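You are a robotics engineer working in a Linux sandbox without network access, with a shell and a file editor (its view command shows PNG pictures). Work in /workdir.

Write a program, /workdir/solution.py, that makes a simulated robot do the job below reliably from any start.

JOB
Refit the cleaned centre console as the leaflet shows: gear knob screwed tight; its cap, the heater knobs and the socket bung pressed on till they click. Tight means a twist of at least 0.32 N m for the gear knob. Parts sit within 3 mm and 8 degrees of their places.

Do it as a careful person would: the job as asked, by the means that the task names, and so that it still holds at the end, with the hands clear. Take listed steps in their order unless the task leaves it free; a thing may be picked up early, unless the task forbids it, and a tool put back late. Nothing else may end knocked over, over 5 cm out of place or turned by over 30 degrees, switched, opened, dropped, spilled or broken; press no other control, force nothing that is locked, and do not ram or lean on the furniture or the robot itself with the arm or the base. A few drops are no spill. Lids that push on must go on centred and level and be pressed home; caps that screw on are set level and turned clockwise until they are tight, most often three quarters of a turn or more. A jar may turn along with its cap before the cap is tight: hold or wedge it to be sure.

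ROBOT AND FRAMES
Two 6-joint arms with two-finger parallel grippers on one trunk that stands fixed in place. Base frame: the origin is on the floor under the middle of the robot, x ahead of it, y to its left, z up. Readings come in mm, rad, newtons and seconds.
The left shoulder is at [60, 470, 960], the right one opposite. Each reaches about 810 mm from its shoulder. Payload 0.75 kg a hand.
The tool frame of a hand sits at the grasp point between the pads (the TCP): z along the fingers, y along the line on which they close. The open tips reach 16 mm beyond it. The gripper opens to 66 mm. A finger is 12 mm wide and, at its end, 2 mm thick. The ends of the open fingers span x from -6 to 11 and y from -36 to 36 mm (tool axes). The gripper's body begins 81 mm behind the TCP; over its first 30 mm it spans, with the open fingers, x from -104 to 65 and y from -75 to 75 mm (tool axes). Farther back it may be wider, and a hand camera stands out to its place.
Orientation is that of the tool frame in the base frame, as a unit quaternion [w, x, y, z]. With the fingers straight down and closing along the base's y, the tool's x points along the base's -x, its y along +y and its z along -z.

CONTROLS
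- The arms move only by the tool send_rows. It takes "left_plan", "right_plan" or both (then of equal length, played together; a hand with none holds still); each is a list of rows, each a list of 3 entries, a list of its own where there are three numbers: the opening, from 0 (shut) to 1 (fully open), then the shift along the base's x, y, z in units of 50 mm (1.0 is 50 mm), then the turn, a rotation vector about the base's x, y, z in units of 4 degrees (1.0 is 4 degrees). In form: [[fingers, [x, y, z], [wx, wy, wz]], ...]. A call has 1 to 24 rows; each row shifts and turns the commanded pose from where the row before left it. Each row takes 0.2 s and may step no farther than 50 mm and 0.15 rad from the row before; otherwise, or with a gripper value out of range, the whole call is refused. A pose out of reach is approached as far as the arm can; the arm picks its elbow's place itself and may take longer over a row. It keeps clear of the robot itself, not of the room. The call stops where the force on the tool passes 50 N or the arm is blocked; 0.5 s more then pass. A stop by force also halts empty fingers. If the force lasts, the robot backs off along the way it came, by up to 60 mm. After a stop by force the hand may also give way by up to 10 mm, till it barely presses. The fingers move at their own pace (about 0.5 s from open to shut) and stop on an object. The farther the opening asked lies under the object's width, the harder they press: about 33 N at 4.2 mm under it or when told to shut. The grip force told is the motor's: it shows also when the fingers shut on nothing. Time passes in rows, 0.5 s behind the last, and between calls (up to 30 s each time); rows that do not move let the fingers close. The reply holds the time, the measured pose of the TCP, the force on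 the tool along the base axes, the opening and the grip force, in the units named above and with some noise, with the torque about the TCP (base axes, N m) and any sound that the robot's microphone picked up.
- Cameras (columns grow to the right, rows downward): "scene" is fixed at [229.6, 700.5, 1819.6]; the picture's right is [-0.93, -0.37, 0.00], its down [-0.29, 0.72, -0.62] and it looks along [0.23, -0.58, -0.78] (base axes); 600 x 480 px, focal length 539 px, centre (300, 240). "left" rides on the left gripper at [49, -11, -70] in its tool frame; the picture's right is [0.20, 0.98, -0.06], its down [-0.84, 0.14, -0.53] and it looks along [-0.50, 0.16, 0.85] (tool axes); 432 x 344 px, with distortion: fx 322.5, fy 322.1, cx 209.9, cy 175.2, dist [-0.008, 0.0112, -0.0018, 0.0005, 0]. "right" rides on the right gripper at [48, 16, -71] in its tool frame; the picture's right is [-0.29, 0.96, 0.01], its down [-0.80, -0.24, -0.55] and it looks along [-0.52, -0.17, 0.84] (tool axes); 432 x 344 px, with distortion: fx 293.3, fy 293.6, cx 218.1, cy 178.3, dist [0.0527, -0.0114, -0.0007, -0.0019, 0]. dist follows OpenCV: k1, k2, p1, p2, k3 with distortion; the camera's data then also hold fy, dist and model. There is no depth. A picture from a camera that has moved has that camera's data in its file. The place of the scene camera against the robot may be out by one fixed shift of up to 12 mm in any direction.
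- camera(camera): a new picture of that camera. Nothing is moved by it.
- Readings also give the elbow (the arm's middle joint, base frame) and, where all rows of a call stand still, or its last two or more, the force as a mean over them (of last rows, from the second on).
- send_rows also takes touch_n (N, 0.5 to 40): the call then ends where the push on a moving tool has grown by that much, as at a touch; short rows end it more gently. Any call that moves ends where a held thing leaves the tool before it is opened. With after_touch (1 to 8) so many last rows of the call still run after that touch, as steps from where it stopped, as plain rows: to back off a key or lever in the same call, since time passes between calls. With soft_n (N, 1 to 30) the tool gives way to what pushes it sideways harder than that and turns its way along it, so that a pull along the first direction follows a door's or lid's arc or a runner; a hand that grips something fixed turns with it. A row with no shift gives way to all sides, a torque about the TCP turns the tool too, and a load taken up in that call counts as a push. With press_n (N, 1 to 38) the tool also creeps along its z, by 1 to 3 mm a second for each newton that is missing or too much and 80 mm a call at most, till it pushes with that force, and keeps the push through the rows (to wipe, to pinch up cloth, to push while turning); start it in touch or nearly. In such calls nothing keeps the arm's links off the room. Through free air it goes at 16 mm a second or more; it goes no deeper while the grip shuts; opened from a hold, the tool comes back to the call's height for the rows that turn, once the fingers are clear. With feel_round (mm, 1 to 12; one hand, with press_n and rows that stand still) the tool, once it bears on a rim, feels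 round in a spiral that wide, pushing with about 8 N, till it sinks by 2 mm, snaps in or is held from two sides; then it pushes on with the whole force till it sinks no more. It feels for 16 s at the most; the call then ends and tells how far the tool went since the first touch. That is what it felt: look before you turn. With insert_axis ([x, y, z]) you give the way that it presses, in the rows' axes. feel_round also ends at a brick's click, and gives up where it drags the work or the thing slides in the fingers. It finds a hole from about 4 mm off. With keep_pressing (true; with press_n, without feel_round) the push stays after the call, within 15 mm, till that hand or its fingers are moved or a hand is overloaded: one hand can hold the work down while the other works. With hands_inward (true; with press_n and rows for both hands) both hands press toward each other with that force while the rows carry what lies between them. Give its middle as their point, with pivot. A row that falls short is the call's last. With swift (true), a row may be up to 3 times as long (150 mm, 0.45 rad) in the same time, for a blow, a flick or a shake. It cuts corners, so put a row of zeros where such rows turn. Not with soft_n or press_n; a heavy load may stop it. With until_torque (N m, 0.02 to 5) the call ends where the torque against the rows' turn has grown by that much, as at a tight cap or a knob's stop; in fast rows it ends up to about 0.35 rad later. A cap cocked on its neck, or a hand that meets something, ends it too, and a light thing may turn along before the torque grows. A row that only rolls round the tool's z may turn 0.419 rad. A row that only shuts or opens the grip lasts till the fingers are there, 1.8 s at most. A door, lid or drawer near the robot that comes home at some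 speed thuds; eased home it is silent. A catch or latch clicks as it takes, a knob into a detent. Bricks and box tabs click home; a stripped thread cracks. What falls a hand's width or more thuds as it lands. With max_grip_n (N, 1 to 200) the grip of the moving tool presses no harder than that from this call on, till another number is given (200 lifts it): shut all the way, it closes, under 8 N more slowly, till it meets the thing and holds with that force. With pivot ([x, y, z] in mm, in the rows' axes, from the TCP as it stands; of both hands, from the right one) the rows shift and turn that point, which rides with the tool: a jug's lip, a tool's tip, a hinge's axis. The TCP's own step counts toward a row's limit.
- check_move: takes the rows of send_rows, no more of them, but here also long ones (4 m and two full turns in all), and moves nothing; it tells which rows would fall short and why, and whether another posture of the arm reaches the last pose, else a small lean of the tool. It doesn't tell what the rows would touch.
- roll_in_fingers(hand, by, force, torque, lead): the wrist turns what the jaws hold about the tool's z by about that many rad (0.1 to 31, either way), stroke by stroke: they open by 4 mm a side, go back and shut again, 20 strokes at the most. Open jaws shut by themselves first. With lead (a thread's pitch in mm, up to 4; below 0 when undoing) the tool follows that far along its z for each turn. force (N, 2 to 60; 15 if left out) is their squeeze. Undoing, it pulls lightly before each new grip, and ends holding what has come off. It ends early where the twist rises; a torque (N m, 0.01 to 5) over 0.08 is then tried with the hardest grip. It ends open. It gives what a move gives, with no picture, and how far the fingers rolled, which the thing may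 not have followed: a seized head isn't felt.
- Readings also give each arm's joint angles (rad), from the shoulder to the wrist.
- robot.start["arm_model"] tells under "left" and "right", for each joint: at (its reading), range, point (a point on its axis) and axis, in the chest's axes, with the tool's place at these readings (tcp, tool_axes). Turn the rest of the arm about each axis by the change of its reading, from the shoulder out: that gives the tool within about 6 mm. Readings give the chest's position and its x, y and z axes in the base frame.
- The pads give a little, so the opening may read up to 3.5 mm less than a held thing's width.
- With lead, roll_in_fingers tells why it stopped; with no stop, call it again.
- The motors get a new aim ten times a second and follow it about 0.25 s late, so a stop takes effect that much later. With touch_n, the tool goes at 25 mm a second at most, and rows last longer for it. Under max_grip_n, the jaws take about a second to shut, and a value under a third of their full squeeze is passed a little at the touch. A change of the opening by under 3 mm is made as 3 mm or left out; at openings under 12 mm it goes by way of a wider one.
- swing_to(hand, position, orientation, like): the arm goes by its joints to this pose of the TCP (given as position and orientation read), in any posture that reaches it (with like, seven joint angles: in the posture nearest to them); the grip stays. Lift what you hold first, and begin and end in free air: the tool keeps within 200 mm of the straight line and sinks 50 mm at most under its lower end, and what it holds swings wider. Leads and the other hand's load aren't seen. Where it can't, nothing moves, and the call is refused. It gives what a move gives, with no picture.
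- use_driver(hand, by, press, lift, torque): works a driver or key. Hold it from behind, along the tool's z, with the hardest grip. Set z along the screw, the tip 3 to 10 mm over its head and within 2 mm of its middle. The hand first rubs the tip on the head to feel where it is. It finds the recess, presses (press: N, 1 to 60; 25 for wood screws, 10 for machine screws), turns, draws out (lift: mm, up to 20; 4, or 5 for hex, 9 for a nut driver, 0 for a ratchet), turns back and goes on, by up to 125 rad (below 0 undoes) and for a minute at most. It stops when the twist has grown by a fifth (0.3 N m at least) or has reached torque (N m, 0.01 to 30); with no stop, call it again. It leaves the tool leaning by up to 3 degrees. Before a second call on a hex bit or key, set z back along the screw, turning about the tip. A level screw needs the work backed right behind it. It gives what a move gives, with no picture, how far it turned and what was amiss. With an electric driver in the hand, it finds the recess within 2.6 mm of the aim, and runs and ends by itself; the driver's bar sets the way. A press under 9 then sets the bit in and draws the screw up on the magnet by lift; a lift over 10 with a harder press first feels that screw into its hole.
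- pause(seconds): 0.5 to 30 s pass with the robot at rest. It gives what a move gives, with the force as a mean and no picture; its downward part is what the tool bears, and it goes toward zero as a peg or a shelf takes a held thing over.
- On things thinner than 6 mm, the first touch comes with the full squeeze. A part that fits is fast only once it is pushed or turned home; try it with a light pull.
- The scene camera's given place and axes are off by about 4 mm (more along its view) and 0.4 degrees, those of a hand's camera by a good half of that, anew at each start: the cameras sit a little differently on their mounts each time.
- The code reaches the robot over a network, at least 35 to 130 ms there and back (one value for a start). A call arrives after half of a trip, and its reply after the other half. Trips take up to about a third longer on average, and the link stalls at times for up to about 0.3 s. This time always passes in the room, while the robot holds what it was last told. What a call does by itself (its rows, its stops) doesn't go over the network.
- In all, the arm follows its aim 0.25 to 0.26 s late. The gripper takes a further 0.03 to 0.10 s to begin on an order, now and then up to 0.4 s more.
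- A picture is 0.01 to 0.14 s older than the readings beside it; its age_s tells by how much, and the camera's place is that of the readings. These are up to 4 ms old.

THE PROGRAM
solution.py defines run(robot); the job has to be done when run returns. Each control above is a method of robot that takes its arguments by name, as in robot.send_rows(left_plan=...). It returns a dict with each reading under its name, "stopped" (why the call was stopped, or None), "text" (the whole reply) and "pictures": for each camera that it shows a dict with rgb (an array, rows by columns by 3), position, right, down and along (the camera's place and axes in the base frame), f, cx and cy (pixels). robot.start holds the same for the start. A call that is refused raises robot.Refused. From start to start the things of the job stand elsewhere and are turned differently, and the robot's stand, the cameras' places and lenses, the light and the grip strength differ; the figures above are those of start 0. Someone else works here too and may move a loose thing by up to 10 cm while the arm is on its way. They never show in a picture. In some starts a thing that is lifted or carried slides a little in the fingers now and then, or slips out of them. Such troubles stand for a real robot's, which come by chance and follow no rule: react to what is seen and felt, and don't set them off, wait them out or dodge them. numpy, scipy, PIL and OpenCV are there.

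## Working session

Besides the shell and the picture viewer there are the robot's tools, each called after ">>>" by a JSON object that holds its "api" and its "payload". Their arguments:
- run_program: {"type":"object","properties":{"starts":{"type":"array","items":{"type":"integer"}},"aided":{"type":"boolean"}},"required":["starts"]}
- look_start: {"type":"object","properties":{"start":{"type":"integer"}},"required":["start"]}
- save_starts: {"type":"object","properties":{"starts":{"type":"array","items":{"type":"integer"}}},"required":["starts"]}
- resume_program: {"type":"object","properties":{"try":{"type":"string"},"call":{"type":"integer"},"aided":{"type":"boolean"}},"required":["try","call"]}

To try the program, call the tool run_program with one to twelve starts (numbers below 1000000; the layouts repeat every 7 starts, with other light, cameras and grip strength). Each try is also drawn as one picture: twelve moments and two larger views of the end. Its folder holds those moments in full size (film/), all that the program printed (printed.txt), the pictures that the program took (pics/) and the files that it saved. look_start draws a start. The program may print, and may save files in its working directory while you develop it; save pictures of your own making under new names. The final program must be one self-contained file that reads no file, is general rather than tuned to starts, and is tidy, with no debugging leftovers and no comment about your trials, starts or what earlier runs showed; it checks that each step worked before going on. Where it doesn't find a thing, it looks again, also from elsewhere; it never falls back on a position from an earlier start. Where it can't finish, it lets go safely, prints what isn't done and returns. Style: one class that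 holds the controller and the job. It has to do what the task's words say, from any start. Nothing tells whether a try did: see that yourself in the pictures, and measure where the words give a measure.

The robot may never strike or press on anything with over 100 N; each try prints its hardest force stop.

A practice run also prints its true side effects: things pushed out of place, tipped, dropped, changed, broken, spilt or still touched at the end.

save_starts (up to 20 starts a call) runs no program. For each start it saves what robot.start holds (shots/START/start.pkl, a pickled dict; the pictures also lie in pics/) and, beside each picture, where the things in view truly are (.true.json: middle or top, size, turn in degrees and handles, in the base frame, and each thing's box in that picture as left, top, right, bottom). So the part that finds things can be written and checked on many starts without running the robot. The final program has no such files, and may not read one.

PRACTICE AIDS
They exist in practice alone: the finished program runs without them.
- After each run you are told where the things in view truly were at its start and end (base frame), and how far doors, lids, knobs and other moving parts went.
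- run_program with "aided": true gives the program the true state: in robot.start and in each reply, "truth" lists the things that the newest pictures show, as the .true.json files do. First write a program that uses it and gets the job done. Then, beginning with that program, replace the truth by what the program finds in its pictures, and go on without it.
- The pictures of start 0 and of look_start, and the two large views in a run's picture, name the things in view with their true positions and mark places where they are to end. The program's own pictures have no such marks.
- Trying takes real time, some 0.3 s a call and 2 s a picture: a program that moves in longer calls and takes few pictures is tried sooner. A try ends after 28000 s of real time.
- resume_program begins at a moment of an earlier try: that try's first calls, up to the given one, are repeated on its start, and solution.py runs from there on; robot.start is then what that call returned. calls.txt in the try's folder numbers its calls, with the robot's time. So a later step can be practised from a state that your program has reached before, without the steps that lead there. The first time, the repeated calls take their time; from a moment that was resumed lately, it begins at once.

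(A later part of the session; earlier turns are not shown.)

>>> {"api": "run_program", "payload": {"starts": [2001,2002,2003,2004,2005,2006,2007,2008,2009,2010,2011,2012], "aided": false}}

```text
start 2001: the program ran to its end; ended at 1488 s after 1159 calls; force stops 0; side effects: none; picture: runs/053_start2001/film.png
truly, at the start (base frame, mm): centre console middle [533.0, -30.0, 785.0], turned -69.0 degrees; red switch middle [468.0, 206.0, 742.0], turned -73.0 degrees; blue switch middle [380.0, 196.0, 742.0], turned -72.0 degrees; green switch middle [403.0, 279.0, 742.0], turned -90.0 degrees; orange switch middle [320.0, 217.0, 742.0], turned -73.0 degrees; white switch middle [280.0, 336.0, 742.0], turned -113.0 degrees; yellow switch middle [332.0, 343.0, 742.0], turned -44.0 degrees; cup liner middle [410.0, -238.0, 753.0], turned -56.0 degrees; cup liner middle [479.0, -333.0, 753.0], turned -49.0 degrees; coin holder middle [572.0, -411.0, 743.0], turned -46.0 degrees; gear gaiter middle [572.0, -288.0, 755.0], turned -58.0 degrees; gaiter collar middle [668.0, 382.0, 735.0], turned -70.0 degrees; gear knob middle [675.0, -252.0, 752.0], turned -99.0 degrees; knob cap middle [744.0, -391.0, 737.0], turned -107.0 degrees; heater knob middle [523.0, 309.0, 740.0], turned -83.0 degrees; heater knob middle [570.0, 346.0, 740.0], turned -102.0 degrees
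truly, at the end (base frame, mm): centre console middle [540.0, -28.0, 785.0], turned -69.0 degrees; red switch middle [467.0, 56.0, 771.0], turned -69.0 degrees; blue switch middle [503.0, 70.0, 771.0], turned -69.0 degrees; green switch middle [539.0, 83.0, 771.0], turned -69.0 degrees; orange switch middle [517.0, -78.0, 771.0], turned -69.0 degrees; white switch middle [554.0, -64.0, 771.0], turned -69.0 degrees; yellow switch middle [590.0, -51.0, 771.0], turned -69.0 degrees; cup liner middle [542.0, -132.0, 761.0], turned -57.0 degrees; cup liner middle [607.0, -107.0, 761.0], turned -110.0 degrees; coin holder middle [597.0, -175.0, 770.0], turned -69.0 degrees; gear gaiter middle [529.0, 3.0, 792.0], turned -69.0 degrees; gaiter collar middle [528.0, 3.0, 822.0], turned -67.0 degrees; gear knob middle [528.0, 2.0, 848.0], turned 74.0 degrees; knob cap middle [528.0, 2.0, 871.0], turned -63.0 degrees; heater knob middle [441.0, 102.0, 782.0], turned -98.0 degrees; heater knob middle [528.0, 135.0, 782.0], turned -117.0 degrees

start 2002: the program ran to its end; ended at 1684 s after 1277 calls; force stops 0; side effects: none; picture: runs/053_start2002/film.png
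truly, at the start (base frame, mm): centre console middle [547.0, -70.0, 805.0], turned -80.0 degrees; red switch middle [545.0, 271.0, 755.0], turned -105.0 degrees; blue switch middle [446.0, 196.0, 755.0], turned -82.0 degrees; yellow switch middle [451.0, 373.0, 755.0], turned -102.0 degrees; orange switch middle [515.0, 212.0, 755.0], turned -132.0 degrees; green switch middle [519.0, 332.0, 755.0], turned -91.0 degrees; white switch middle [487.0, 259.0, 755.0], turned -85.0 degrees; cup liner middle [488.0, -359.0, 767.0], turned -78.0 degrees; cup liner middle [411.0, -478.0, 767.0], turned -82.0 degrees; coin holder middle [538.0, -497.0, 757.0], turned -74.0 degrees; gear gaiter middle [605.0, -371.0, 771.0], turned -100.0 degrees; gaiter collar middle [746.0, 319.0, 747.0], turned -89.0 degrees; gear knob middle [731.0, -341.0, 766.0], turned -93.0 degrees; knob cap middle [705.0, -502.0, 749.0], turned -100.0 degrees; heater knob middle [642.0, 216.0, 752.0], turned -97.0 degrees; heater knob middle [620.0, 314.0, 752.0], turned -83.0 degrees
truly, at the end (base frame, mm): centre console middle [549.0, -71.0, 805.0], turned -80.0 degrees; red switch middle [484.0, 41.0, 789.0], turned -80.0 degrees; blue switch middle [529.0, 48.0, 789.0], turned -80.0 degrees; yellow switch middle [573.0, 56.0, 789.0], turned -81.0 degrees; orange switch middle [512.0, -122.0, 789.0], turned -80.0 degrees; green switch middle [557.0, -115.0, 789.0], turned -80.0 degrees; white switch middle [601.0, -107.0, 789.0], turned -80.0 degrees; cup liner middle [528.0, -189.0, 777.0], turned -63.0 degrees; cup liner middle [608.0, -174.0, 777.0], turned 9.0 degrees; coin holder middle [581.0, -251.0, 788.0], turned -80.0 degrees; gear gaiter middle [543.0, -33.0, 813.0], turned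 -80.0 degrees; gaiter collar middle [543.0, -34.0, 847.0], turned -119.0 degrees; gear knob middle [542.0, -33.0, 877.0], turned -175.0 degrees; knob cap middle [542.0, -33.0, 904.0], turned -40.0 degrees; heater knob middle [571.0, 117.0, 801.0], turned -111.0 degrees; heater knob middle [465.0, 99.0, 801.0], turned -117.0 degrees

start 2003: the program ran to its end; ended at 1443 s after 1098 calls; force stops 0; side effects: none; picture: runs/053_start2003/film.png
truly, at the start (base frame, mm): centre console middle [504.0, -127.0, 789.0], turned -76.0 degrees; red switch middle [351.0, 226.0, 743.0], turned -100.0 degrees; blue switch middle [277.0, 12.0, 743.0], turned -88.0 degrees; yellow switch middle [360.0, 342.0, 743.0], turned -91.0 degrees; orange switch middle [253.0, 59.0, 743.0], turned -126.0 degrees; green switch middle [316.0, 84.0, 743.0], turned -124.0 degrees; white switch middle [307.0, 281.0, 743.0], turned -97.0 degrees; cup liner middle [373.0, -375.0, 754.0], turned -84.0 degrees; cup liner middle [423.0, -473.0, 754.0], turned -51.0 degrees; coin holder middle [608.0, -530.0, 744.0], turned -64.0 degrees; gear gaiter middle [548.0, -406.0, 757.0], turned -70.0 degrees; gaiter collar middle [599.0, 325.0, 735.0], turned -51.0 degrees; gear knob middle [723.0, -258.0, 753.0], turned -103.0 degrees; knob cap middle [722.0, -393.0, 738.0], turned -93.0 degrees; heater knob middle [429.0, 133.0, 740.0], turned -87.0 degrees; heater knob middle [446.0, 207.0, 740.0], turned -114.0 degrees
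truly, at the end (base frame, mm): centre console middle [504.0, -127.0, 789.0], turned -76.0 degrees; red switch middle [439.0, -30.0, 774.0], turned -76.0 degrees; orange switch middle [474.0, -177.0, 774.0], turned -76.0 degrees; green switch middle [514.0, -167.0, 774.0], turned -76.0 degrees; white switch middle [554.0, -157.0, 774.0], turned -76.0 degrees; cup liner middle [565.0, -219.0, 763.0], turned -85.0 degrees; cup liner middle [492.0, -237.0, 764.0], turned -21.0 degrees; coin holder middle [544.0, -290.0, 773.0], turned -76.0 degrees; gear gaiter middle [496.0, -94.0, 795.0], turned -76.0 degrees; gaiter collar middle [496.0, -94.0, 827.0], turned -4.0 degrees; gear knob middle [496.0, -94.0, 854.0], turned 39.0 degrees; knob cap middle [496.0, -94.0, 879.0], turned -65.0 degrees

start 2004: the program ran to its end; ended at 1320 s after 941 calls; force stops 0; side effects: none; picture: runs/053_start2004/film.png
truly, at the start (base frame, mm): centre console middle [584.0, -61.0, 803.0], turned -88.0 degrees; red switch middle [415.0, 225.0, 755.0], turned -100.0 degrees; blue switch middle [364.0, 31.0, 755.0], turned -50.0 degrees; white switch middle [478.0, 332.0, 755.0], turned -52.0 degrees; orange switch middle [317.0, 90.0, 755.0], turned -109.0 degrees; yellow switch middle [420.0, 319.0, 755.0], turned -87.0 degrees; green switch middle [309.0, 242.0, 755.0], turned -79.0 degrees; cup liner middle [477.0, -387.0, 766.0], turned -85.0 degrees; cup liner middle [543.0, -533.0, 766.0], turned -80.0 degrees; coin holder middle [662.0, -495.0, 756.0], turned -74.0 degrees; gear gaiter middle [602.0, -405.0, 769.0], turned -73.0 degrees; gaiter collar middle [681.0, 296.0, 746.0], turned -103.0 degrees; gear knob middle [743.0, -304.0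, 765.0], turned -68.0 degrees; knob cap middle [673.0, -346.0, 749.0], turned -90.0 degrees; heater knob middle [557.0, 239.0, 751.0], turned -44.0 degrees; heater knob middle [475.0, 240.0, 751.0], turned -80.0 degrees
truly, at the end (base frame, mm): centre console middle [588.0, -62.0, 803.0], turned -89.0 degrees; red switch middle [541.0, 55.0, 787.0], turned -88.0 degrees; blue switch middle [585.0, 56.0, 787.0], turned -88.0 degrees; white switch middle [630.0, 57.0, 787.0], turned -88.0 degrees; orange switch middle [546.0, -107.0, 787.0], turned -89.0 degrees; yellow switch middle [590.0, -106.0, 787.0], turned -89.0 degrees; green switch middle [634.0, -106.0, 787.0], turned -88.0 degrees; cup liner middle [631.0, -172.0, 776.0], turned 5.0 degrees; cup liner middle [551.0, -174.0, 776.0], turned -36.0 degrees; coin holder middle [594.0, -241.0, 786.0], turned -89.0 degrees; gear gaiter middle [588.0, -25.0, 811.0], turned -89.0 degrees; gaiter collar middle [588.0, -25.0, 844.0], turned -89.0 degrees; gear knob middle [729.0, -368.0, 762.0], turned -133.0 degrees; knob cap middle [365.0, 0.0, 749.0], turned -30.0 degrees; heater knob middle [531.0, 114.0, 799.0], turned -60.0 degrees; heater knob middle [637.0, 117.0, 799.0], turned 9.0 degrees
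Stopped because no hand can take the gear knob where it lies. Not fitted: gear knob, knob cap.

start 2005: the program ran to its end; ended at 1809 s after 1332 calls; force stops 0; side effects: none; picture: runs/053_start2005/film.png
truly, at the start (base frame, mm): centre console middle [522.0, -181.0, 791.0], turned -97.0 degrees; red switch middle [495.0, 214.0, 748.0], turned -105.0 degrees; blue switch middle [420.0, 96.0, 748.0], turned -105.0 degrees; green switch middle [418.0, 150.0, 748.0], turned -90.0 degrees; orange switch middle [513.0, 100.0, 748.0], turned -92.0 degrees; white switch middle [617.0, 313.0, 748.0], turned -129.0 degrees; cup liner middle [369.0, -329.0, 758.0], turned -71.0 degrees; cup liner middle [361.0, -419.0, 758.0], turned -81.0 degrees; coin holder middle [512.0, -556.0, 749.0], turned -101.0 degrees; gear gaiter middle [470.0, -457.0, 761.0], turned -87.0 degrees; gaiter collar middle [740.0, 256.0, 740.0], turned -99.0 degrees; gear knob middle [625.0, -442.0, 757.0], turned -112.0 degrees; knob cap middle [726.0, -423.0, 742.0], turned -79.0 degrees; heater knob middle [550.0, 194.0, 745.0], turned -93.0 degrees; heater knob middle [550.0, 248.0, 745.0], turned -77.0 degrees; socket bung middle [690.0, 195.0, 750.0], turned -98.0 degrees
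truly, at the end (base frame, mm): centre console middle [510.0, -183.0, 791.0], turned -101.0 degrees; red switch middle [492.0, -71.0, 777.0], turned -101.0 degrees; blue switch middle [531.0, -79.0, 777.0], turned -101.0 degrees; green switch middle [569.0, -87.0, 777.0], turned -101.0 degrees; orange switch middle [463.0, -214.0, 777.0], turned -101.0 degrees; yellow switch middle [501.0, -222.0, 777.0], turned -101.0 degrees; white switch middle [541.0, -230.0, 777.0], turned -101.0 degrees; cup liner middle [526.0, -287.0, 767.0], turned -75.0 degrees; cup liner middle [455.0, -273.0, 767.0], turned -70.0 degrees; coin holder middle [479.0, -340.0, 776.0], turned -101.0 degrees; gear gaiter middle [517.0, -150.0, 798.0], turned -101.0 degrees; gaiter collar middle [516.0, -150.0, 828.0], turned -104.0 degrees; gear knob middle [516.0, -150.0, 855.0], turned 151.0 degrees; knob cap middle [516.0, -150.0, 878.0], turned -38.0 degrees; heater knob middle [587.0, -36.0, 788.0], turned -157.0 degrees; heater knob middle [495.0, -17.0, 788.0], turned -171.0 degrees

start 2006: the program ran to its end; ended at 1529 s after 1241 calls; force stops 1, the hardest at 56 N; side effects: none; picture: runs/053_start2006/film.png
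truly, at the start (base frame, mm): centre console middle [521.0, -13.0, 800.0], turned -101.0 degrees; red switch middle [483.0, 301.0, 755.0], turned -80.0 degrees; blue switch middle [365.0, 231.0, 755.0], turned -118.0 degrees; green switch middle [384.0, 312.0, 755.0], turned -123.0 degrees; orange switch middle [415.0, 217.0, 755.0], turned -96.0 degrees; white switch middle [503.0, 344.0, 755.0], turned -81.0 degrees; yellow switch middle [414.0, 414.0, 755.0], turned -79.0 degrees; cup liner middle [493.0, -314.0, 766.0], turned -74.0 degrees; cup liner middle [506.0, -438.0, 766.0], turned -46.0 degrees; coin holder middle [619.0, -435.0, 756.0], turned -90.0 degrees; gear gaiter middle [587.0, -311.0, 769.0], turned -81.0 degrees; gaiter collar middle [647.0, 392.0, 747.0], turned -94.0 degrees; gear knob middle [686.0, -283.0, 765.0], turned -115.0 degrees; knob cap middle [675.0, -363.0, 750.0], turned -101.0 degrees; heater knob middle [678.0, 161.0, 752.0], turned -48.0 degrees; heater knob middle [586.0, 262.0, 752.0], turned -66.0 degrees
truly, at the end (base frame, mm): centre console middle [532.0, -16.0, 800.0], turned -103.0 degrees; red switch middle [517.0, 98.0, 785.0], turned -103.0 degrees; blue switch middle [556.0, 90.0, 785.0], turned -103.0 degrees; green switch middle [596.0, 81.0, 785.0], turned -103.0 degrees; orange switch middle [484.0, -47.0, 785.0], turned -103.0 degrees; white switch middle [523.0, -56.0, 785.0], turned -103.0 degrees; yellow switch middle [563.0, -65.0, 785.0], turned -103.0 degrees; cup liner middle [474.0, -107.0, 775.0], turned -61.0 degrees; cup liner middle [546.0, -124.0, 775.0], turned -18.0 degrees; coin holder middle [496.0, -176.0, 784.0], turned -103.0 degrees; gear gaiter middle [540.0, 17.0, 806.0],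 turned -103.0 degrees; gaiter collar middle [540.0, 17.0, 837.0], turned -83.0 degrees; gear knob middle [540.0, 17.0, 864.0], turned 74.0 degrees; knob cap middle [540.0, 17.0, 889.0], turned -101.0 degrees; heater knob middle [616.0, 132.0, 796.0], turned -93.0 degrees; heater knob middle [521.0, 153.0, 796.0], turned -83.0 degrees

start 2007: the program ran to its end; ended at 1499 s after 1145 calls; force stops 0; side effects: none; picture: runs/053_start2007/film.png
truly, at the start (base frame, mm): centre console middle [497.0, -20.0, 805.0], turned -91.0 degrees; red switch middle [423.0, 317.0, 761.0], turned -93.0 degrees; blue switch middle [360.0, 195.0, 761.0], turned -85.0 degrees; green switch middle [377.0, 373.0, 761.0], turned -73.0 degrees; orange switch middle [449.0, 256.0, 761.0], turned -83.0 degrees; white switch middle [461.0, 412.0, 761.0], turned -102.0 degrees; yellow switch middle [384.0, 453.0, 761.0], turned -110.0 degrees; cup liner middle [435.0, -297.0, 771.0], turned -97.0 degrees; cup liner middle [437.0, -403.0, 771.0], turned -79.0 degrees; coin holder middle [589.0, -416.0, 762.0], turned -103.0 degrees; gear gaiter middle [558.0, -323.0, 774.0], turned -76.0 degrees; gaiter collar middle [619.0, 451.0, 753.0], turned -57.0 degrees; gear knob middle [665.0, -291.0, 770.0], turned -88.0 degrees; knob cap middle [733.0, -366.0, 755.0], turned -99.0 degrees; heater knob middle [541.0, 326.0, 758.0], turned -88.0 degrees; heater knob middle [541.0, 407.0, 758.0], turned -66.0 degrees
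truly, at the end (base frame, mm): centre console middle [491.0, -24.0, 805.0], turned -91.0 degrees; red switch middle [451.0, 85.0, 791.0], turned -91.0 degrees; blue switch middle [492.0, 86.0, 791.0], turned -90.0 degrees; green switch middle [533.0, 85.0, 791.0], turned -90.0 degrees; orange switch middle [450.0, -64.0, 791.0], turned -91.0 degrees; white switch middle [490.0, -64.0, 791.0], turned -91.0 degrees; yellow switch middle [531.0, -64.0, 791.0], turned -91.0 degrees; cup liner middle [527.0, -126.0, 781.0], turned -82.0 degrees; cup liner middle [453.0, -125.0, 780.0], turned -49.0 degrees; coin holder middle [490.0, -188.0, 790.0], turned -91.0 degrees; gear gaiter middle [491.0, 11.0, 812.0], turned -91.0 degrees; gaiter collar middle [491.0, 10.0, 843.0], turned -151.0 degrees; gear knob middle [491.0, 10.0, 870.0], turned -103.0 degrees; knob cap middle [491.0, 10.0, 895.0], turned -53.0 degrees; heater knob middle [541.0, 139.0, 802.0], turned -104.0 degrees; heater knob middle [444.0, 140.0, 801.0], turned -106.0 degrees

start 2008: the program ran to its end; ended at 1479 s after 1132 calls; force stops 0; side effects: none; picture: runs/053_start2008/film.png
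truly, at the start (base frame, mm): centre console middle [533.0, -30.0, 785.0], turned -69.0 degrees; red switch middle [468.0, 206.0, 742.0], turned -73.0 degrees; blue switch middle [380.0, 196.0, 742.0], turned -72.0 degrees; green switch middle [403.0, 279.0, 742.0], turned -90.0 degrees; orange switch middle [320.0, 217.0, 742.0], turned -73.0 degrees; white switch middle [280.0, 336.0, 742.0], turned -113.0 degrees; yellow switch middle [332.0, 343.0, 742.0], turned -44.0 degrees; cup liner middle [410.0, -238.0, 753.0], turned -56.0 degrees; cup liner middle [479.0, -333.0, 753.0], turned -49.0 degrees; coin holder middle [572.0, -411.0, 743.0], turned -46.0 degrees; gear gaiter middle [572.0, -288.0, 755.0], turned -58.0 degrees; gaiter collar middle [668.0, 382.0, 735.0], turned -70.0 degrees; gear knob middle [675.0, -252.0, 752.0], turned -99.0 degrees; knob cap middle [744.0, -391.0, 737.0], turned -107.0 degrees; heater knob middle [523.0, 309.0, 740.0], turned -83.0 degrees; heater knob middle [570.0, 346.0, 740.0], turned -102.0 degrees
truly, at the end (base frame, mm): centre console middle [538.0, -29.0, 785.0], turned -70.0 degrees; red switch middle [465.0, 55.0, 771.0], turned -70.0 degrees; blue switch middle [502.0, 69.0, 771.0], turned -70.0 degrees; green switch middle [538.0, 83.0, 771.0], turned -69.0 degrees; orange switch middle [515.0, -79.0, 771.0], turned -70.0 degrees; white switch middle [551.0, -65.0, 771.0], turned -70.0 degrees; yellow switch middle [588.0, -51.0, 771.0], turned -70.0 degrees; cup liner middle [538.0, -133.0, 761.0], turned -58.0 degrees; cup liner middle [605.0, -108.0, 761.0], turned -114.0 degrees; coin holder middle [594.0, -176.0, 770.0], turned -70.0 degrees; gear gaiter middle [527.0, 3.0, 792.0], turned -70.0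 degrees; gaiter collar middle [526.0, 2.0, 822.0], turned -71.0 degrees; gear knob middle [526.0, 2.0, 848.0], turned 32.0 degrees; knob cap middle [526.0, 2.0, 871.0], turned -63.0 degrees; heater knob middle [439.0, 102.0, 782.0], turned -99.0 degrees; heater knob middle [527.0, 135.0, 782.0], turned -118.0 degrees

start 2009: the program ran to its end; ended at 1572 s after 1187 calls; force stops 0; side effects: none; picture: runs/053_start2009/film.png
truly, at the start (base frame, mm): centre console middle [547.0, -69.0, 805.0], turned -80.0 degrees; red switch middle [545.0, 271.0, 755.0], turned -105.0 degrees; blue switch middle [446.0, 196.0, 755.0], turned -82.0 degrees; yellow switch middle [451.0, 373.0, 755.0], turned -102.0 degrees; orange switch middle [515.0, 212.0, 755.0], turned -132.0 degrees; green switch middle [519.0, 332.0, 755.0], turned -91.0 degrees; white switch middle [487.0, 259.0, 755.0], turned -85.0 degrees; cup liner middle [488.0, -359.0, 767.0], turned -78.0 degrees; cup liner middle [411.0, -478.0, 767.0], turned -82.0 degrees; coin holder middle [539.0, -497.0, 757.0], turned -74.0 degrees; gear gaiter middle [605.0, -371.0, 771.0], turned -100.0 degrees; gaiter collar middle [746.0, 319.0, 747.0], turned -89.0 degrees; gear knob middle [731.0, -341.0, 766.0], turned -93.0 degrees; knob cap middle [705.0, -502.0, 749.0], turned -100.0 degrees; heater knob middle [642.0, 216.0, 752.0], turned -97.0 degrees; heater knob middle [620.0, 314.0, 752.0], turned -83.0 degrees
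truly, at the end (base frame, mm): centre console middle [558.0, -71.0, 805.0], turned -81.0 degrees; red switch middle [494.0, 40.0, 789.0], turned -81.0 degrees; blue switch middle [538.0, 48.0, 789.0], turned -81.0 degrees; yellow switch middle [583.0, 55.0, 789.0], turned -81.0 degrees; orange switch middle [521.0, -123.0, 789.0], turned -81.0 degrees; green switch middle [565.0, -116.0, 789.0], turned -81.0 degrees; white switch middle [609.0, -108.0, 789.0], turned -81.0 degrees; cup liner middle [536.0, -190.0, 777.0], turned -63.0 degrees; cup liner middle [616.0, -176.0, 777.0], turned 7.0 degrees; coin holder middle [587.0, -252.0, 788.0], turned -81.0 degrees; gear gaiter middle [552.0, -34.0, 813.0], turned -81.0 degrees; gaiter collar middle [552.0, -35.0, 847.0], turned -119.0 degrees; gear knob middle [552.0, -34.0, 877.0], turned 178.0 degrees; knob cap middle [552.0, -34.0, 904.0], turned -41.0 degrees; heater knob middle [582.0, 116.0, 801.0], turned -113.0 degrees; heater knob middle [476.0, 99.0, 801.0], turned -114.0 degrees

start 2010: the program ran to its end; ended at 1395 s after 1020 calls; force stops 0; side effects: none; picture: runs/053_start2010/film.png
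truly, at the start (base frame, mm): centre console middle [504.0, -127.0, 789.0], turned -76.0 degrees; red switch middle [351.0, 226.0, 743.0], turned -100.0 degrees; blue switch middle [277.0, 12.0, 743.0], turned -88.0 degrees; yellow switch middle [360.0, 342.0, 743.0], turned -91.0 degrees; orange switch middle [253.0, 59.0, 743.0], turned -126.0 degrees; green switch middle [316.0, 84.0, 743.0], turned -124.0 degrees; white switch middle [307.0, 281.0, 743.0], turned -97.0 degrees; cup liner middle [373.0, -375.0, 754.0], turned -84.0 degrees; cup liner middle [423.0, -473.0, 754.0], turned -51.0 degrees; coin holder middle [608.0, -530.0, 744.0], turned -64.0 degrees; gear gaiter middle [548.0, -406.0, 757.0], turned -70.0 degrees; gaiter collar middle [599.0, 325.0, 735.0], turned -51.0 degrees; gear knob middle [723.0, -258.0, 753.0], turned -103.0 degrees; knob cap middle [722.0, -393.0, 738.0], turned -93.0 degrees; heater knob middle [429.0, 133.0, 740.0], turned -87.0 degrees; heater knob middle [446.0, 207.0, 740.0], turned -114.0 degrees
truly, at the end (base frame, mm): centre console middle [509.0, -129.0, 789.0], turned -77.0 degrees; red switch middle [445.0, -31.0, 774.0], turned -77.0 degrees; blue switch middle [485.0, -22.0, 774.0], turned -77.0 degrees; yellow switch middle [525.0, -13.0, 774.0], turned -77.0 degrees; orange switch middle [478.0, -178.0, 774.0], turned -77.0 degrees; green switch middle [518.0, -169.0, 774.0], turned -77.0 degrees; white switch middle [558.0, -160.0, 774.0], turned -77.0 degrees; cup liner middle [495.0, -238.0, 764.0], turned -70.0 degrees; cup liner middle [568.0, -222.0, 763.0], turned -23.0 degrees; coin holder middle [546.0, -292.0, 773.0], turned -77.0 degrees; gear gaiter middle [502.0, -95.0, 795.0], turned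 -77.0 degrees; gaiter collar middle [502.0, -96.0, 827.0], turned -6.0 degrees; gear knob middle [502.0, -95.0, 854.0], turned 39.0 degrees; knob cap middle [502.0, -95.0, 879.0], turned -64.0 degrees; heater knob middle [425.0, 21.0, 785.0], turned -88.0 degrees; heater knob middle [521.0, 43.0, 785.0], turned -160.0 degrees

start 2011: the program ran to its end; ended at 1489 s after 1163 calls; force stops 0; side effects: none; picture: runs/053_start2011/film.png
truly, at the start (base frame, mm): centre console middle [585.0, -60.0, 803.0], turned -88.0 degrees; red switch middle [415.0, 225.0, 755.0], turned -99.0 degrees; blue switch middle [363.0, 32.0, 755.0], turned -50.0 degrees; white switch middle [478.0, 332.0, 755.0], turned -52.0 degrees; yellow switch middle [420.0, 319.0, 755.0], turned -87.0 degrees; green switch middle [308.0, 242.0, 755.0], turned -79.0 degrees; cup liner middle [477.0, -387.0, 766.0], turned -85.0 degrees; cup liner middle [543.0, -533.0, 766.0], turned -80.0 degrees; coin holder middle [662.0, -494.0, 756.0], turned -74.0 degrees; gear gaiter middle [602.0, -405.0, 769.0], turned -73.0 degrees; gaiter collar middle [681.0, 296.0, 746.0], turned -103.0 degrees; gear knob middle [743.0, -303.0, 765.0], turned -68.0 degrees; knob cap middle [673.0, -346.0, 749.0], turned -90.0 degrees; heater knob middle [556.0, 239.0, 751.0], turned -44.0 degrees; heater knob middle [474.0, 240.0, 751.0], turned -80.0 degrees; socket bung middle [698.0, 205.0, 757.0], turned -58.0 degrees
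truly, at the end (base frame, mm): centre console middle [585.0, -62.0, 803.0], turned -88.0 degrees; red switch middle [537.0, 55.0, 787.0], turned -88.0 degrees; blue switch middle [581.0, 57.0, 787.0], turned -88.0 degrees; white switch middle [625.0, 58.0, 787.0], turned -88.0 degrees; orange switch middle [543.0, -107.0, 787.0], turned -88.0 degrees; yellow switch middle [587.0, -106.0, 787.0], turned -88.0 degrees; green switch middle [631.0, -104.0, 787.0], turned -88.0 degrees; cup liner middle [629.0, -171.0, 776.0], turned 5.0 degrees; cup liner middle [548.0, -174.0, 776.0], turned -35.0 degrees; coin holder middle [591.0, -241.0, 786.0], turned -88.0 degrees; gear gaiter middle [584.0, -24.0, 811.0], turned -88.0 degrees; gaiter collar middle [584.0, -25.0, 844.0], turned -89.0 degrees; gear knob middle [584.0, -25.0, 874.0], turned -174.0 degrees; knob cap middle [584.0, -25.0, 901.0], turned -106.0 degrees; heater knob middle [632.0, 118.0, 799.0], turned 16.0 degrees; heater knob middle [527.0, 114.0, 799.0], turned -96.0 degrees

start 2012: the program ran to its end; ended at 1705 s after 1321 calls; force stops 0; side effects: none; picture: runs/053_start2012/film.png
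truly, at the start (base frame, mm): centre console middle [522.0, -181.0, 791.0], turned -97.0 degrees; red switch middle [495.0, 214.0, 748.0], turned -105.0 degrees; blue switch middle [420.0, 96.0, 748.0], turned -105.0 degrees; green switch middle [418.0, 150.0, 748.0], turned -90.0 degrees; orange switch middle [513.0, 101.0, 748.0], turned -92.0 degrees; yellow switch middle [481.0, 318.0, 748.0], turned -94.0 degrees; white switch middle [617.0, 313.0, 748.0], turned -129.0 degrees; cup liner middle [369.0, -329.0, 758.0], turned -71.0 degrees; cup liner middle [361.0, -418.0, 758.0], turned -81.0 degrees; coin holder middle [512.0, -556.0, 749.0], turned -101.0 degrees; gear gaiter middle [470.0, -457.0, 761.0], turned -87.0 degrees; gaiter collar middle [740.0, 256.0, 740.0], turned -99.0 degrees; gear knob middle [625.0, -442.0, 757.0], turned -112.0 degrees; knob cap middle [726.0, -423.0, 742.0], turned -79.0 degrees; heater knob middle [550.0, 194.0, 745.0], turned -93.0 degrees; heater knob middle [550.0, 248.0, 745.0], turned -77.0 degrees
truly, at the end (base frame, mm): centre console middle [515.0, -182.0, 791.0], turned -95.0 degrees; yellow switch middle [513.0, -221.0, 777.0], turned -95.0 degrees; white switch middle [551.0, -225.0, 777.0], turned -95.0 degrees; cup liner middle [471.0, -278.0, 767.0], turned -69.0 degrees; cup liner middle [543.0, -284.0, 767.0], turned -64.0 degrees; coin holder middle [503.0, -343.0, 776.0], turned -95.0 degrees; gear gaiter middle [518.0, -149.0, 798.0], turned -95.0 degrees; gaiter collar middle [518.0, -149.0, 828.0], turned -95.0 degrees; gear knob middle [518.0, -149.0, 855.0], turned 155.0 degrees; knob cap middle [518.0, -149.0, 878.0], turned -44.0 degrees; heater knob middle [481.0, -19.0, 788.0], turned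 -151.0 degrees; heater knob middle [576.0, -27.0, 788.0], turned -149.0 degrees; socket bung middle [528.0, -23.0, 777.0], turned -128.0 degrees
```

View /workdir/runs/053_start2004/film.png

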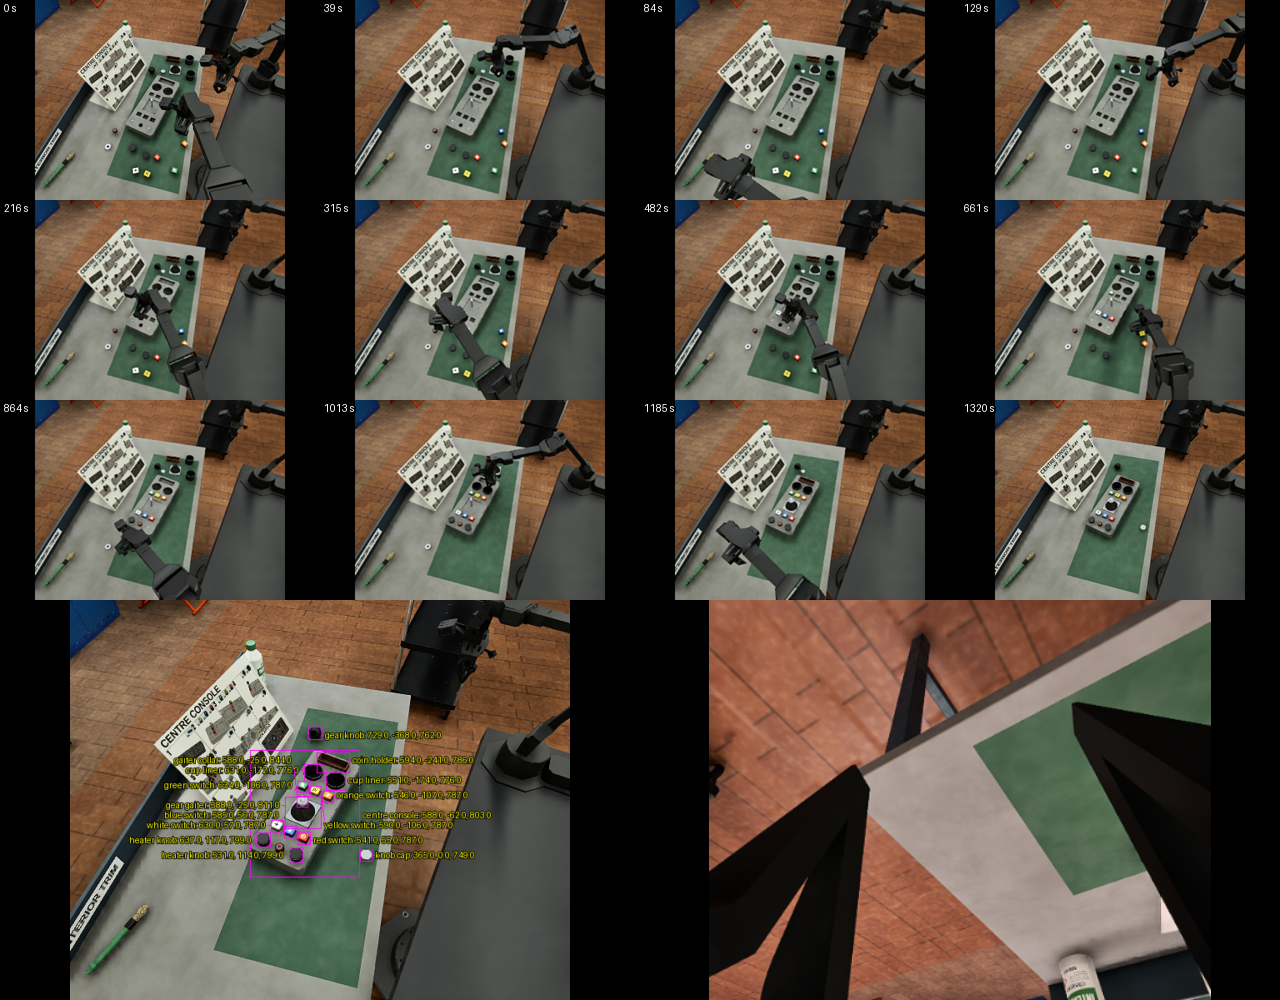

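```bash
cd /workdir; cat runs/053_start2004/printed.txt; ls runs/053_start2004; ls runs/053_start2004/pics | tail -40; tail -n 130 runs/053_start2004/calls.txt | cut -c1-220
```

```text
Stopped because no hand can take the gear knob where it lies. Not fitted: gear knob, knob cap.
calls.txt
film
film.png
pics
printed.txt
solution.py
925_left.json
925_left.png
927_left.json
927_left.png
929_left.json
929_left.png
932_right.json
932_right.png
934_right.json
934_right.png
936_right.json
936_right.png
938_right.json
938_right.png
940_right.json
940_right.png
942_right.json
942_right.png
944_right.json
944_right.png
946_right.json
946_right.png
948_right.json
948_right.png
950_right.json
950_right.png
953_right.json
953_right.png
955_right.json
955_right.png
957_right.json
957_right.png
959_right.json
959_right.png
961_right.json
961_right.png
970_right.json
970_right.png
974_right.json
974_right.png
812 1112.0 s camera
813 1120.2 s send_rows
814 1124.8 s send_rows
815 1124.9 s camera
816 1126.2 s send_rows
817 1127.0 s send_rows
818 1127.8 s send_rows
819 1128.5 s send_rows
820 1129.4 s send_rows
821 1130.2 s send_rows
822 1131.0 s send_rows
823 1131.8 s send_rows
824 1132.5 s send_rows
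825 1134.0 s send_rows
826 1135.0 s send_rows
827 1135.0 s camera
828 1140.0 s send_rows
829 1141.0 s send_rows
830 1141.0 s camera
831 1142.1 s send_rows
832 1143.0 s send_rows
833 1143.8 s send_rows
834 1144.6 s send_rows
835 1145.5 s send_rows
836 1146.3 s send_rows
837 1147.1 s send_rows
838 1147.9 s send_rows
839 1148.7 s send_rows
840 1149.5 s send_rows
841 1150.3 s send_rows
842 1151.2 s send_rows
843 1153.0 s send_rows
844 1154.4 s send_rows
845 1155.6 s send_rows
846 1155.7 s camera
847 1161.3 s send_rows
848 1162.7 s send_rows
849 1168.2 s send_rows
850 1168.2 s camera
851 1170.1 s send_rows
852 1170.2 s camera
853 1172.0 s send_rows
854 1172.1 s camera
855 1174.0 s send_rows
856 1174.0 s camera
857 1175.9 s send_rows
858 1176.0 s camera
859 1181.2 s send_rows
860 1184.8 s send_rows
861 1184.9 s camera
862 1187.3 s send_rows
863 1187.4 s camera
864 1190.7 s send_rows
865 1190.8 s camera
866 1193.2 s send_rows
867 1193.3 s camera
868 1196.7 s send_rows
869 1196.8 s camera
870 1200.2 s send_rows
871 1200.3 s camera
872 1203.1 s send_rows
873 1203.2 s camera
874 1206.2 s send_rows
875 1206.3 s camera
876 1210.6 s send_rows
877 1213.2 s send_rows
878 1213.3 s camera
879 1216.9 s send_rows
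880 1217.0 s camera
881 1219.7 s send_rows
882 1219.8 s camera
883 1223.2 s send_rows
884 1223.3 s camera
885 1226.3 s send_rows
886 1226.4 s camera
887 1230.3 s send_rows
888 1230.4 s camera
889 1233.9 s send_rows
890 1234.0 s camera
891 1239.0 s send_rows
892 1239.1 s camera
893 1241.5 s send_rows
894 1241.6 s camera
895 1245.7 s send_rows
896 1245.8 s camera
897 1250.0 s send_rows
898 1250.1 s camera
899 1253.7 s send_rows
900 1253.8 s camera
901 1257.1 s send_rows
902 1257.2 s camera
903 1272.5 s send_rows
904 1272.6 s camera
905 1276.7 s send_rows
906 1276.8 s camera
907 1278.1 s send_rows
908 1278.9 s send_rows
909 1279.9 s send_rows
910 1280.7 s send_rows
911 1281.5 s send_rows
912 1282.3 s send_rows
913 1283.7 s send_rows
914 1284.9 s send_rows
915 1285.0 s camera
916 1290.6 s send_rows
917 1291.8 s send_rows
918 1292.8 s send_rows
919 1292.9 s camera
920 1293.8 s send_rows
921 1294.6 s send_rows
922 1295.4 s send_rows
923 1296.2 s send_rows
924 1297.0 s send_rows
925 1297.8 s send_rows
926 1298.6 s send_rows
927 1299.6 s send_rows
928 1300.4 s send_rows
929 1301.2 s send_rows
930 1302.2 s send_rows
931 1303.1 s send_rows
932 1304.0 s send_rows
933 1304.8 s send_rows
934 1305.6 s send_rows
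935 1306.4 s send_rows
936 1307.8 s send_rows
937 1309.4 s send_rows
938 1310.6 s send_rows
939 1312.9 s send_rows
940 1318.3 s send_rows
941 1319.5 s send_rows
```

```bash
cd /workdir && ls runs/053_start2004/pics | grep png | tr '\n' ' '; ls runs/053_start2004/film; cat dev/dbg.py | head -120
```

```text
000_left.png 000_right.png 000_scene.png 004_scene.png 007_left.png 009_left.png 012_left.png 014_left.png 020_right.png 022_right.png 025_right.png 027_right.png 030_right.png 034_left.png 037_left.png 039_left.png 042_left.png 044_left.png 047_left.png 049_left.png 052_left.png 054_left.png 057_left.png 061_right.png 063_right.png 066_right.png 068_right.png 071_right.png 073_right.png 075_right.png 078_right.png 080_right.png 082_right.png 085_right.png 087_right.png 089_right.png 092_right.png 094_right.png 098_left.png 100_left.png 103_left.png 105_left.png 107_left.png 110_left.png 112_left.png 114_left.png 116_left.png 119_left.png 121_left.png 126_right.png 128_right.png 130_right.png 132_right.png 135_right.png 137_right.png 139_right.png 141_right.png 144_right.png 146_right.png 148_right.png 150_right.png 152_right.png 156_left.png 158_left.png 160_left.png 162_left.png 165_left.png 167_left.png 169_left.png 171_left.png 174_left.png 177_right.png 179_right.png 182_right.png 184_right.png 186_right.png 188_right.png 190_right.png 193_right.png 196_right.png 199_right.png 201_right.png 204_right.png 206_right.png 208_right.png 212_left.png 222_left.png 225_left.png 258_left.png 260_left.png 284_left.png 287_left.png 314_left.png 316_left.png 325_left.png 329_left.png 347_left.png 349_left.png 359_left.png 362_left.png 391_right.png 401_right.png 405_right.png 426_right.png 431_left.png 441_left.png 444_left.png 469_right.png 479_right.png 482_right.png 505_right.png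 507_right.png 522_right.png 526_right.png 546_right.png 549_left.png 560_left.png 563_left.png 594_left.png 597_left.png 606_left.png 610_left.png 637_left.png 640_left.png 653_left.png 656_left.png 682_left.png 686_right.png 698_right.png 701_right.png 721_right.png 723_right.png 747_right.png 750_right.png 782_right.png 784_right.png 793_right.png 796_right.png 798_right.png 821_right.png 823_right.png 835_right.png 838_right.png 840_right.png 864_right.png 868_left.png 880_left.png 883_left.png 899_left.png 903_right.png 905_right.png 907_right.png 909_right.png 911_right.png 915_left.png 917_left.png 919_left.png 921_left.png 923_left.png 925_left.png 927_left.png 929_left.png 932_right.png 934_right.png 936_right.png 938_right.png 940_right.png 942_right.png 944_right.png 946_right.png 948_right.png 950_right.png 953_right.png 955_right.png 957_right.png 959_right.png 961_right.png 970_right.png 974_right.png 00_0s.png
01_39s.png
02_84s.png
03_129s.png
04_216s.png
05_315s.png
06_482s.png
07_661s.png
08_864s.png
09_1013s.png
10_1185s.png
11_1320s.png
import pickle, time, traceback, sys
np.set_printoptions(precision=1, suppress=True, linewidth=200)
TRACE = []; CAP = 2400
def say(*a): TRACE.append(' '.join(str(x) for x in a))
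class Tap:
    """records all calls for replay"""
    def __init__(s, robot): s.r = robot; s.start = robot.start; s.Refused = robot.Refused; s.log = [('start', {}, robot.start)]
    def __getattr__(s, name):
        def call(**kw):
            assert len(s.log) < CAP
            rep = getattr(s.r, name)(**kw); s.log.append((name, kw, rep))
            if name != 'camera' and (rep['stopped'] or rep.get('heard')): say('      !', len(s.log) - 1, str(rep['stopped']).replace('stopped in row', '').replace('the force on the tool passed its limit at', 'F')[:60], rep.get('heard'))
            return rep
        return call
def overlay(view, fits, name, scale=1.5):
    im = np.ascontiguousarray(cv2.resize((255 * (view.rgb / 255) ** .7).astype('u1'), None, fx=scale, fy=scale, interpolation=cv2.INTER_CUBIC))
    for f in fits:
        if not f.count: continue
        for u, c in zip(project(view, carry(f.pose, f.edges[:, :3])), f.on_edge):
            cv2.circle(im, tuple(np.int32(((u + .5) * scale - .5) * 16).tolist()), 16, (0, 255, 0) if c > .5 else (255, 0, 0), -1, 16, 4)
    cv2.imwrite(name + '.jpg', im[::-1, ::-1, ::-1])
def st6(T): return as_step(T) / [1, 1, 1, DEG, DEG, DEG]
STATES = {}; FITS = []
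def keep(J): STATES[len(J.robot.log) - 1] = pickle.dumps({k: v for k, v in vars(J).items() if k not in ('robot', 'readings')} | {'readings': {k: v for k, v in J.readings.items() if k != 'pictures'}})
def restore(J, folder, n):
    vars(J).update(pickle.loads(pickle.load(open(f'/workdir/runs/{folder}/states.pkl', 'rb'))[n]))
    for p in J.parts: p.kind = [k for k in KINDS if k.name == p.kind.name][0]
_fe = fit_edges
def fit_edges(view, *a, **k):
    f = _fe(view, *a, **k); FITS.append((view, f)); del FITS[:-12]; return f
def hook(name):
    def deco(fn):
        orig = getattr(ConsoleFitter, name); setattr(ConsoleFitter, name, lambda J, *a, **k: fn(J, lambda: orig(J, *a, **k), *a, **k))
    return deco
N = lambda J: len(J.robot.log) - 1
def truth_of(J, part, pose, frame=None):
    T = [t for n, k, r in J.robot.log[-1:] for t in r.get('truth', []) if t['name'] == {'gaiter': 'gear gaiter', 'collar': 'gaiter collar'}.get(part.name, part.name)]
    C = [t for n, k, r in J.robot.log for t in r.get('truth', []) if t['name'] == 'centre console']
    if not T or not C: return ''
    t = min(T, key=lambda t: norm(t['centre'] - pose[:3, 3])); c = C[-1]
    W = J.on_console() @ inverse(shift(*c['centre'][:2], c['foot_top_z'][0] + 45 * c['size'][0] / 400) @ turn_z(c['yaw'] * DEG))
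    return 'TRUE-est %s tilt %s' % ((carry(W, t['centre']) - carry(pose, UP * part.kind.height * J.scale / 2)) @ (np.eye(3) if frame is None else (pose @ frame)[:3, :3]), t['tilt'])
def shown(J, tag):
    if not FITS: return ''
    v, f = max(FITS, key=lambda vf: vf[1].support); overlay(v, [f], 'o%04d%s' % (N(J), tag)); return ' '.join('%.2f' % f.support for v, f in FITS[-6:]) + ' seen %.2f' % f.seen
@hook('survey')
def _(J, go):
    t = time.time(); go(); say('survey', N(J), J.estimate[30:33], 'k %.3f' % J.scale, '%.0fs' % (time.time() - t))
    for p in J.parts: say('  ', p.name, p.lost, p.pose[:3, 3], '%.0f' % (yaw_of(p.pose) / DEG), None if p.colour is None else (p.colour * 100).astype(int))
@hook('candidates')
def _(J, go, views, kind, places, count, upset):
    r = list(go()); say('    cand', len(views), kind.name, len(places), ' '.join('%.2f' % t.score + upset * ('@%s/%.0f' % (t.pose[:3, 3].astype(int), lean_of(t.pose) / DEG)) for t in sorted(r, key=lambda t: -t.score)[:count // 2 - 1 + upset])); return r
@hook('fit_part')
def _(J, go, part): keep(J); say('PART', part.name, N(J), 'clock', J.readings['clock']); return go()
@hook('screw')
def _(J, go, *a): keep(J); say('  screw', N(J)); return go()
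@hook('search')
def _(J, go, part):
    keep(J); say('  SEARCH', N(J), part.pose[:3, 3]); go(); say('  found', N(J), part.pose[:3, 3], 'tilt %.0f' % (lean_of(part.pose) / DEG), truth_of(J, part, part.pose))
@hook('route')
def _(J, go, part):
    t = time.time(); m = go()
    if not m.hand: say('NOTE noroute'); return m
    say('  route', N(J), m.hand, 'lean %.0f cost %.1f' % (m.grip.lean / DEG, m.cost), 'entry %.1f' % m.entry, m.end[:3, 3], '%.1fs' % (time.time() - t)); return m
@hook('measure')
def _(J, go, view, part, *a, **k):
    keep(J); FITS.clear(); b = part.pose; r = go(); say('    measure', N(J), r, st6(inverse(b) @ part.pose), shown(J, 'm'), truth_of(J, part, part.pose)); return r
@hook('check_hold')
def _(J, go, h):
    keep(J); FITS.clear(); arm = J.arms[h]; b = arm.hold; r = go(); c = arm.grip.contact
    say('    hold', N(J), bool(r), st6(inverse(b @ c) @ arm.hold @ c), shown(J, 'h'), 'gap %.1f/%.1f' % (J.gap(h), arm.grip.held), truth_of(J, arm.part, J.tool(h) @ arm.hold)); return r
@hook('sight_console')
def _(J, go, view):
    FITS.clear(); b = inverse(J.on_console()) @ J.tool(view.hand); r = go(); f = max((f for v, f in FITS), key=lambda f: f.count)
    say('    console', N(J), r, (inverse(J.on_console()) @ J.tool(view.hand) - b)[:3, 3], 'sup %.2f n %d' % (f.support, f.count), 'SLID' * bool(r and J.sightings[-1].slide > 1)); FITS.clear(); return r
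@hook('inspect')
def _(J, go, h, part):
    keep(J); r = go(); say('    inspect', N(J), '%.1f' % r, (inverse(J.on_console(*part.seat)) @ part.pose)[:3, 3], 'lean %.0f' % (lean_of(part.pose) / DEG), shown(J, 'i'), truth_of(J, part, part.pose)); return r
@hook('creep')
def _(J, go, h, goal, way, point=(0, 0, 12), **k):
    n = N(J); r = go(); a, s = J.miss(h, goal, way, point); say('    creep', N(J), r, N(J) - n, '%.1f' % a, s); return r
@hook('sink')
def _(J, go, h, goal, point, *a, **k):
    n = N(J); r = go(); a, s = J.miss(h, goal, -UP, point); say('    sink', N(J), N(J) - n, 'left %.1f' % a, s[:2], np.round(J.readings[h + '_force'])); return r
@hook('insert')
def _(J, go, h, goal, entry):
    a = J.arms[h]; e = truth_of(J, a.part, J.tool(h) @ a.hold, a.grip.contact) if J.robot.log[-1][0] == 'camera' else ''
    if entry and e: say('    BIAS', a.part.kind.name, h, '%.0f' % (a.grip.lean / DEG), e)
    r = go(); say('    insert', N(J), 'left %.1f' % r); return r
@hook('press_home')
def _(J, go, h, *a): z = J.tool(h)[2, 3]; r = go(); say('    press', N(J), 'dz %.1f' % (J.tool(h)[2, 3] - z), np.round(J.readings[h + '_force'])); return r
@hook('stroke')
def _(J, go, h, knob, *a):
    keep(J); b = J.tool(h); n = N(J); r = go()
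    say('    turn', N(J), '%.0f' % (yaw_of(J.tool(h) @ inverse(b)) / DEG), (inverse(J.on_console(LEVER_X)) @ knob.pose)[:3, 3] / J.scale, np.round(J.readings[h + '_force']), [int(100 * e[2][h + '_ft_torque'][2]) for e in J.robot.log[n + 1:]], J.gap(h)); return r
def main(J, robot): J.refit()
def run(robot):
    robot = Tap(robot); fresh = 'left' in robot.start['pictures'] and 'right' in robot.start['pictures']
    J = ConsoleFitter(robot) if fresh else object.__new__(ConsoleFitter); J.robot = robot; t = time.time()
    try: main(J, robot)
    except Exception: traceback.print_exc(file=sys.stdout)
    print('real %.0fs' % (time.time() - t))
    pickle.dump(robot.log, open('log.pkl', 'wb')); pickle.dump(STATES, open('states.pkl', 'wb')); open('trace.txt', 'w').write('\n'.join(TRACE) + '\n')
@hook('put_back')
def _(J, go, *a): keep(J); say('NOTE putback%d' % N(J)); return go()
@hook('set_aside')
def _(J, go, p, *a): say('NOTE aside', p.name); return go()
```

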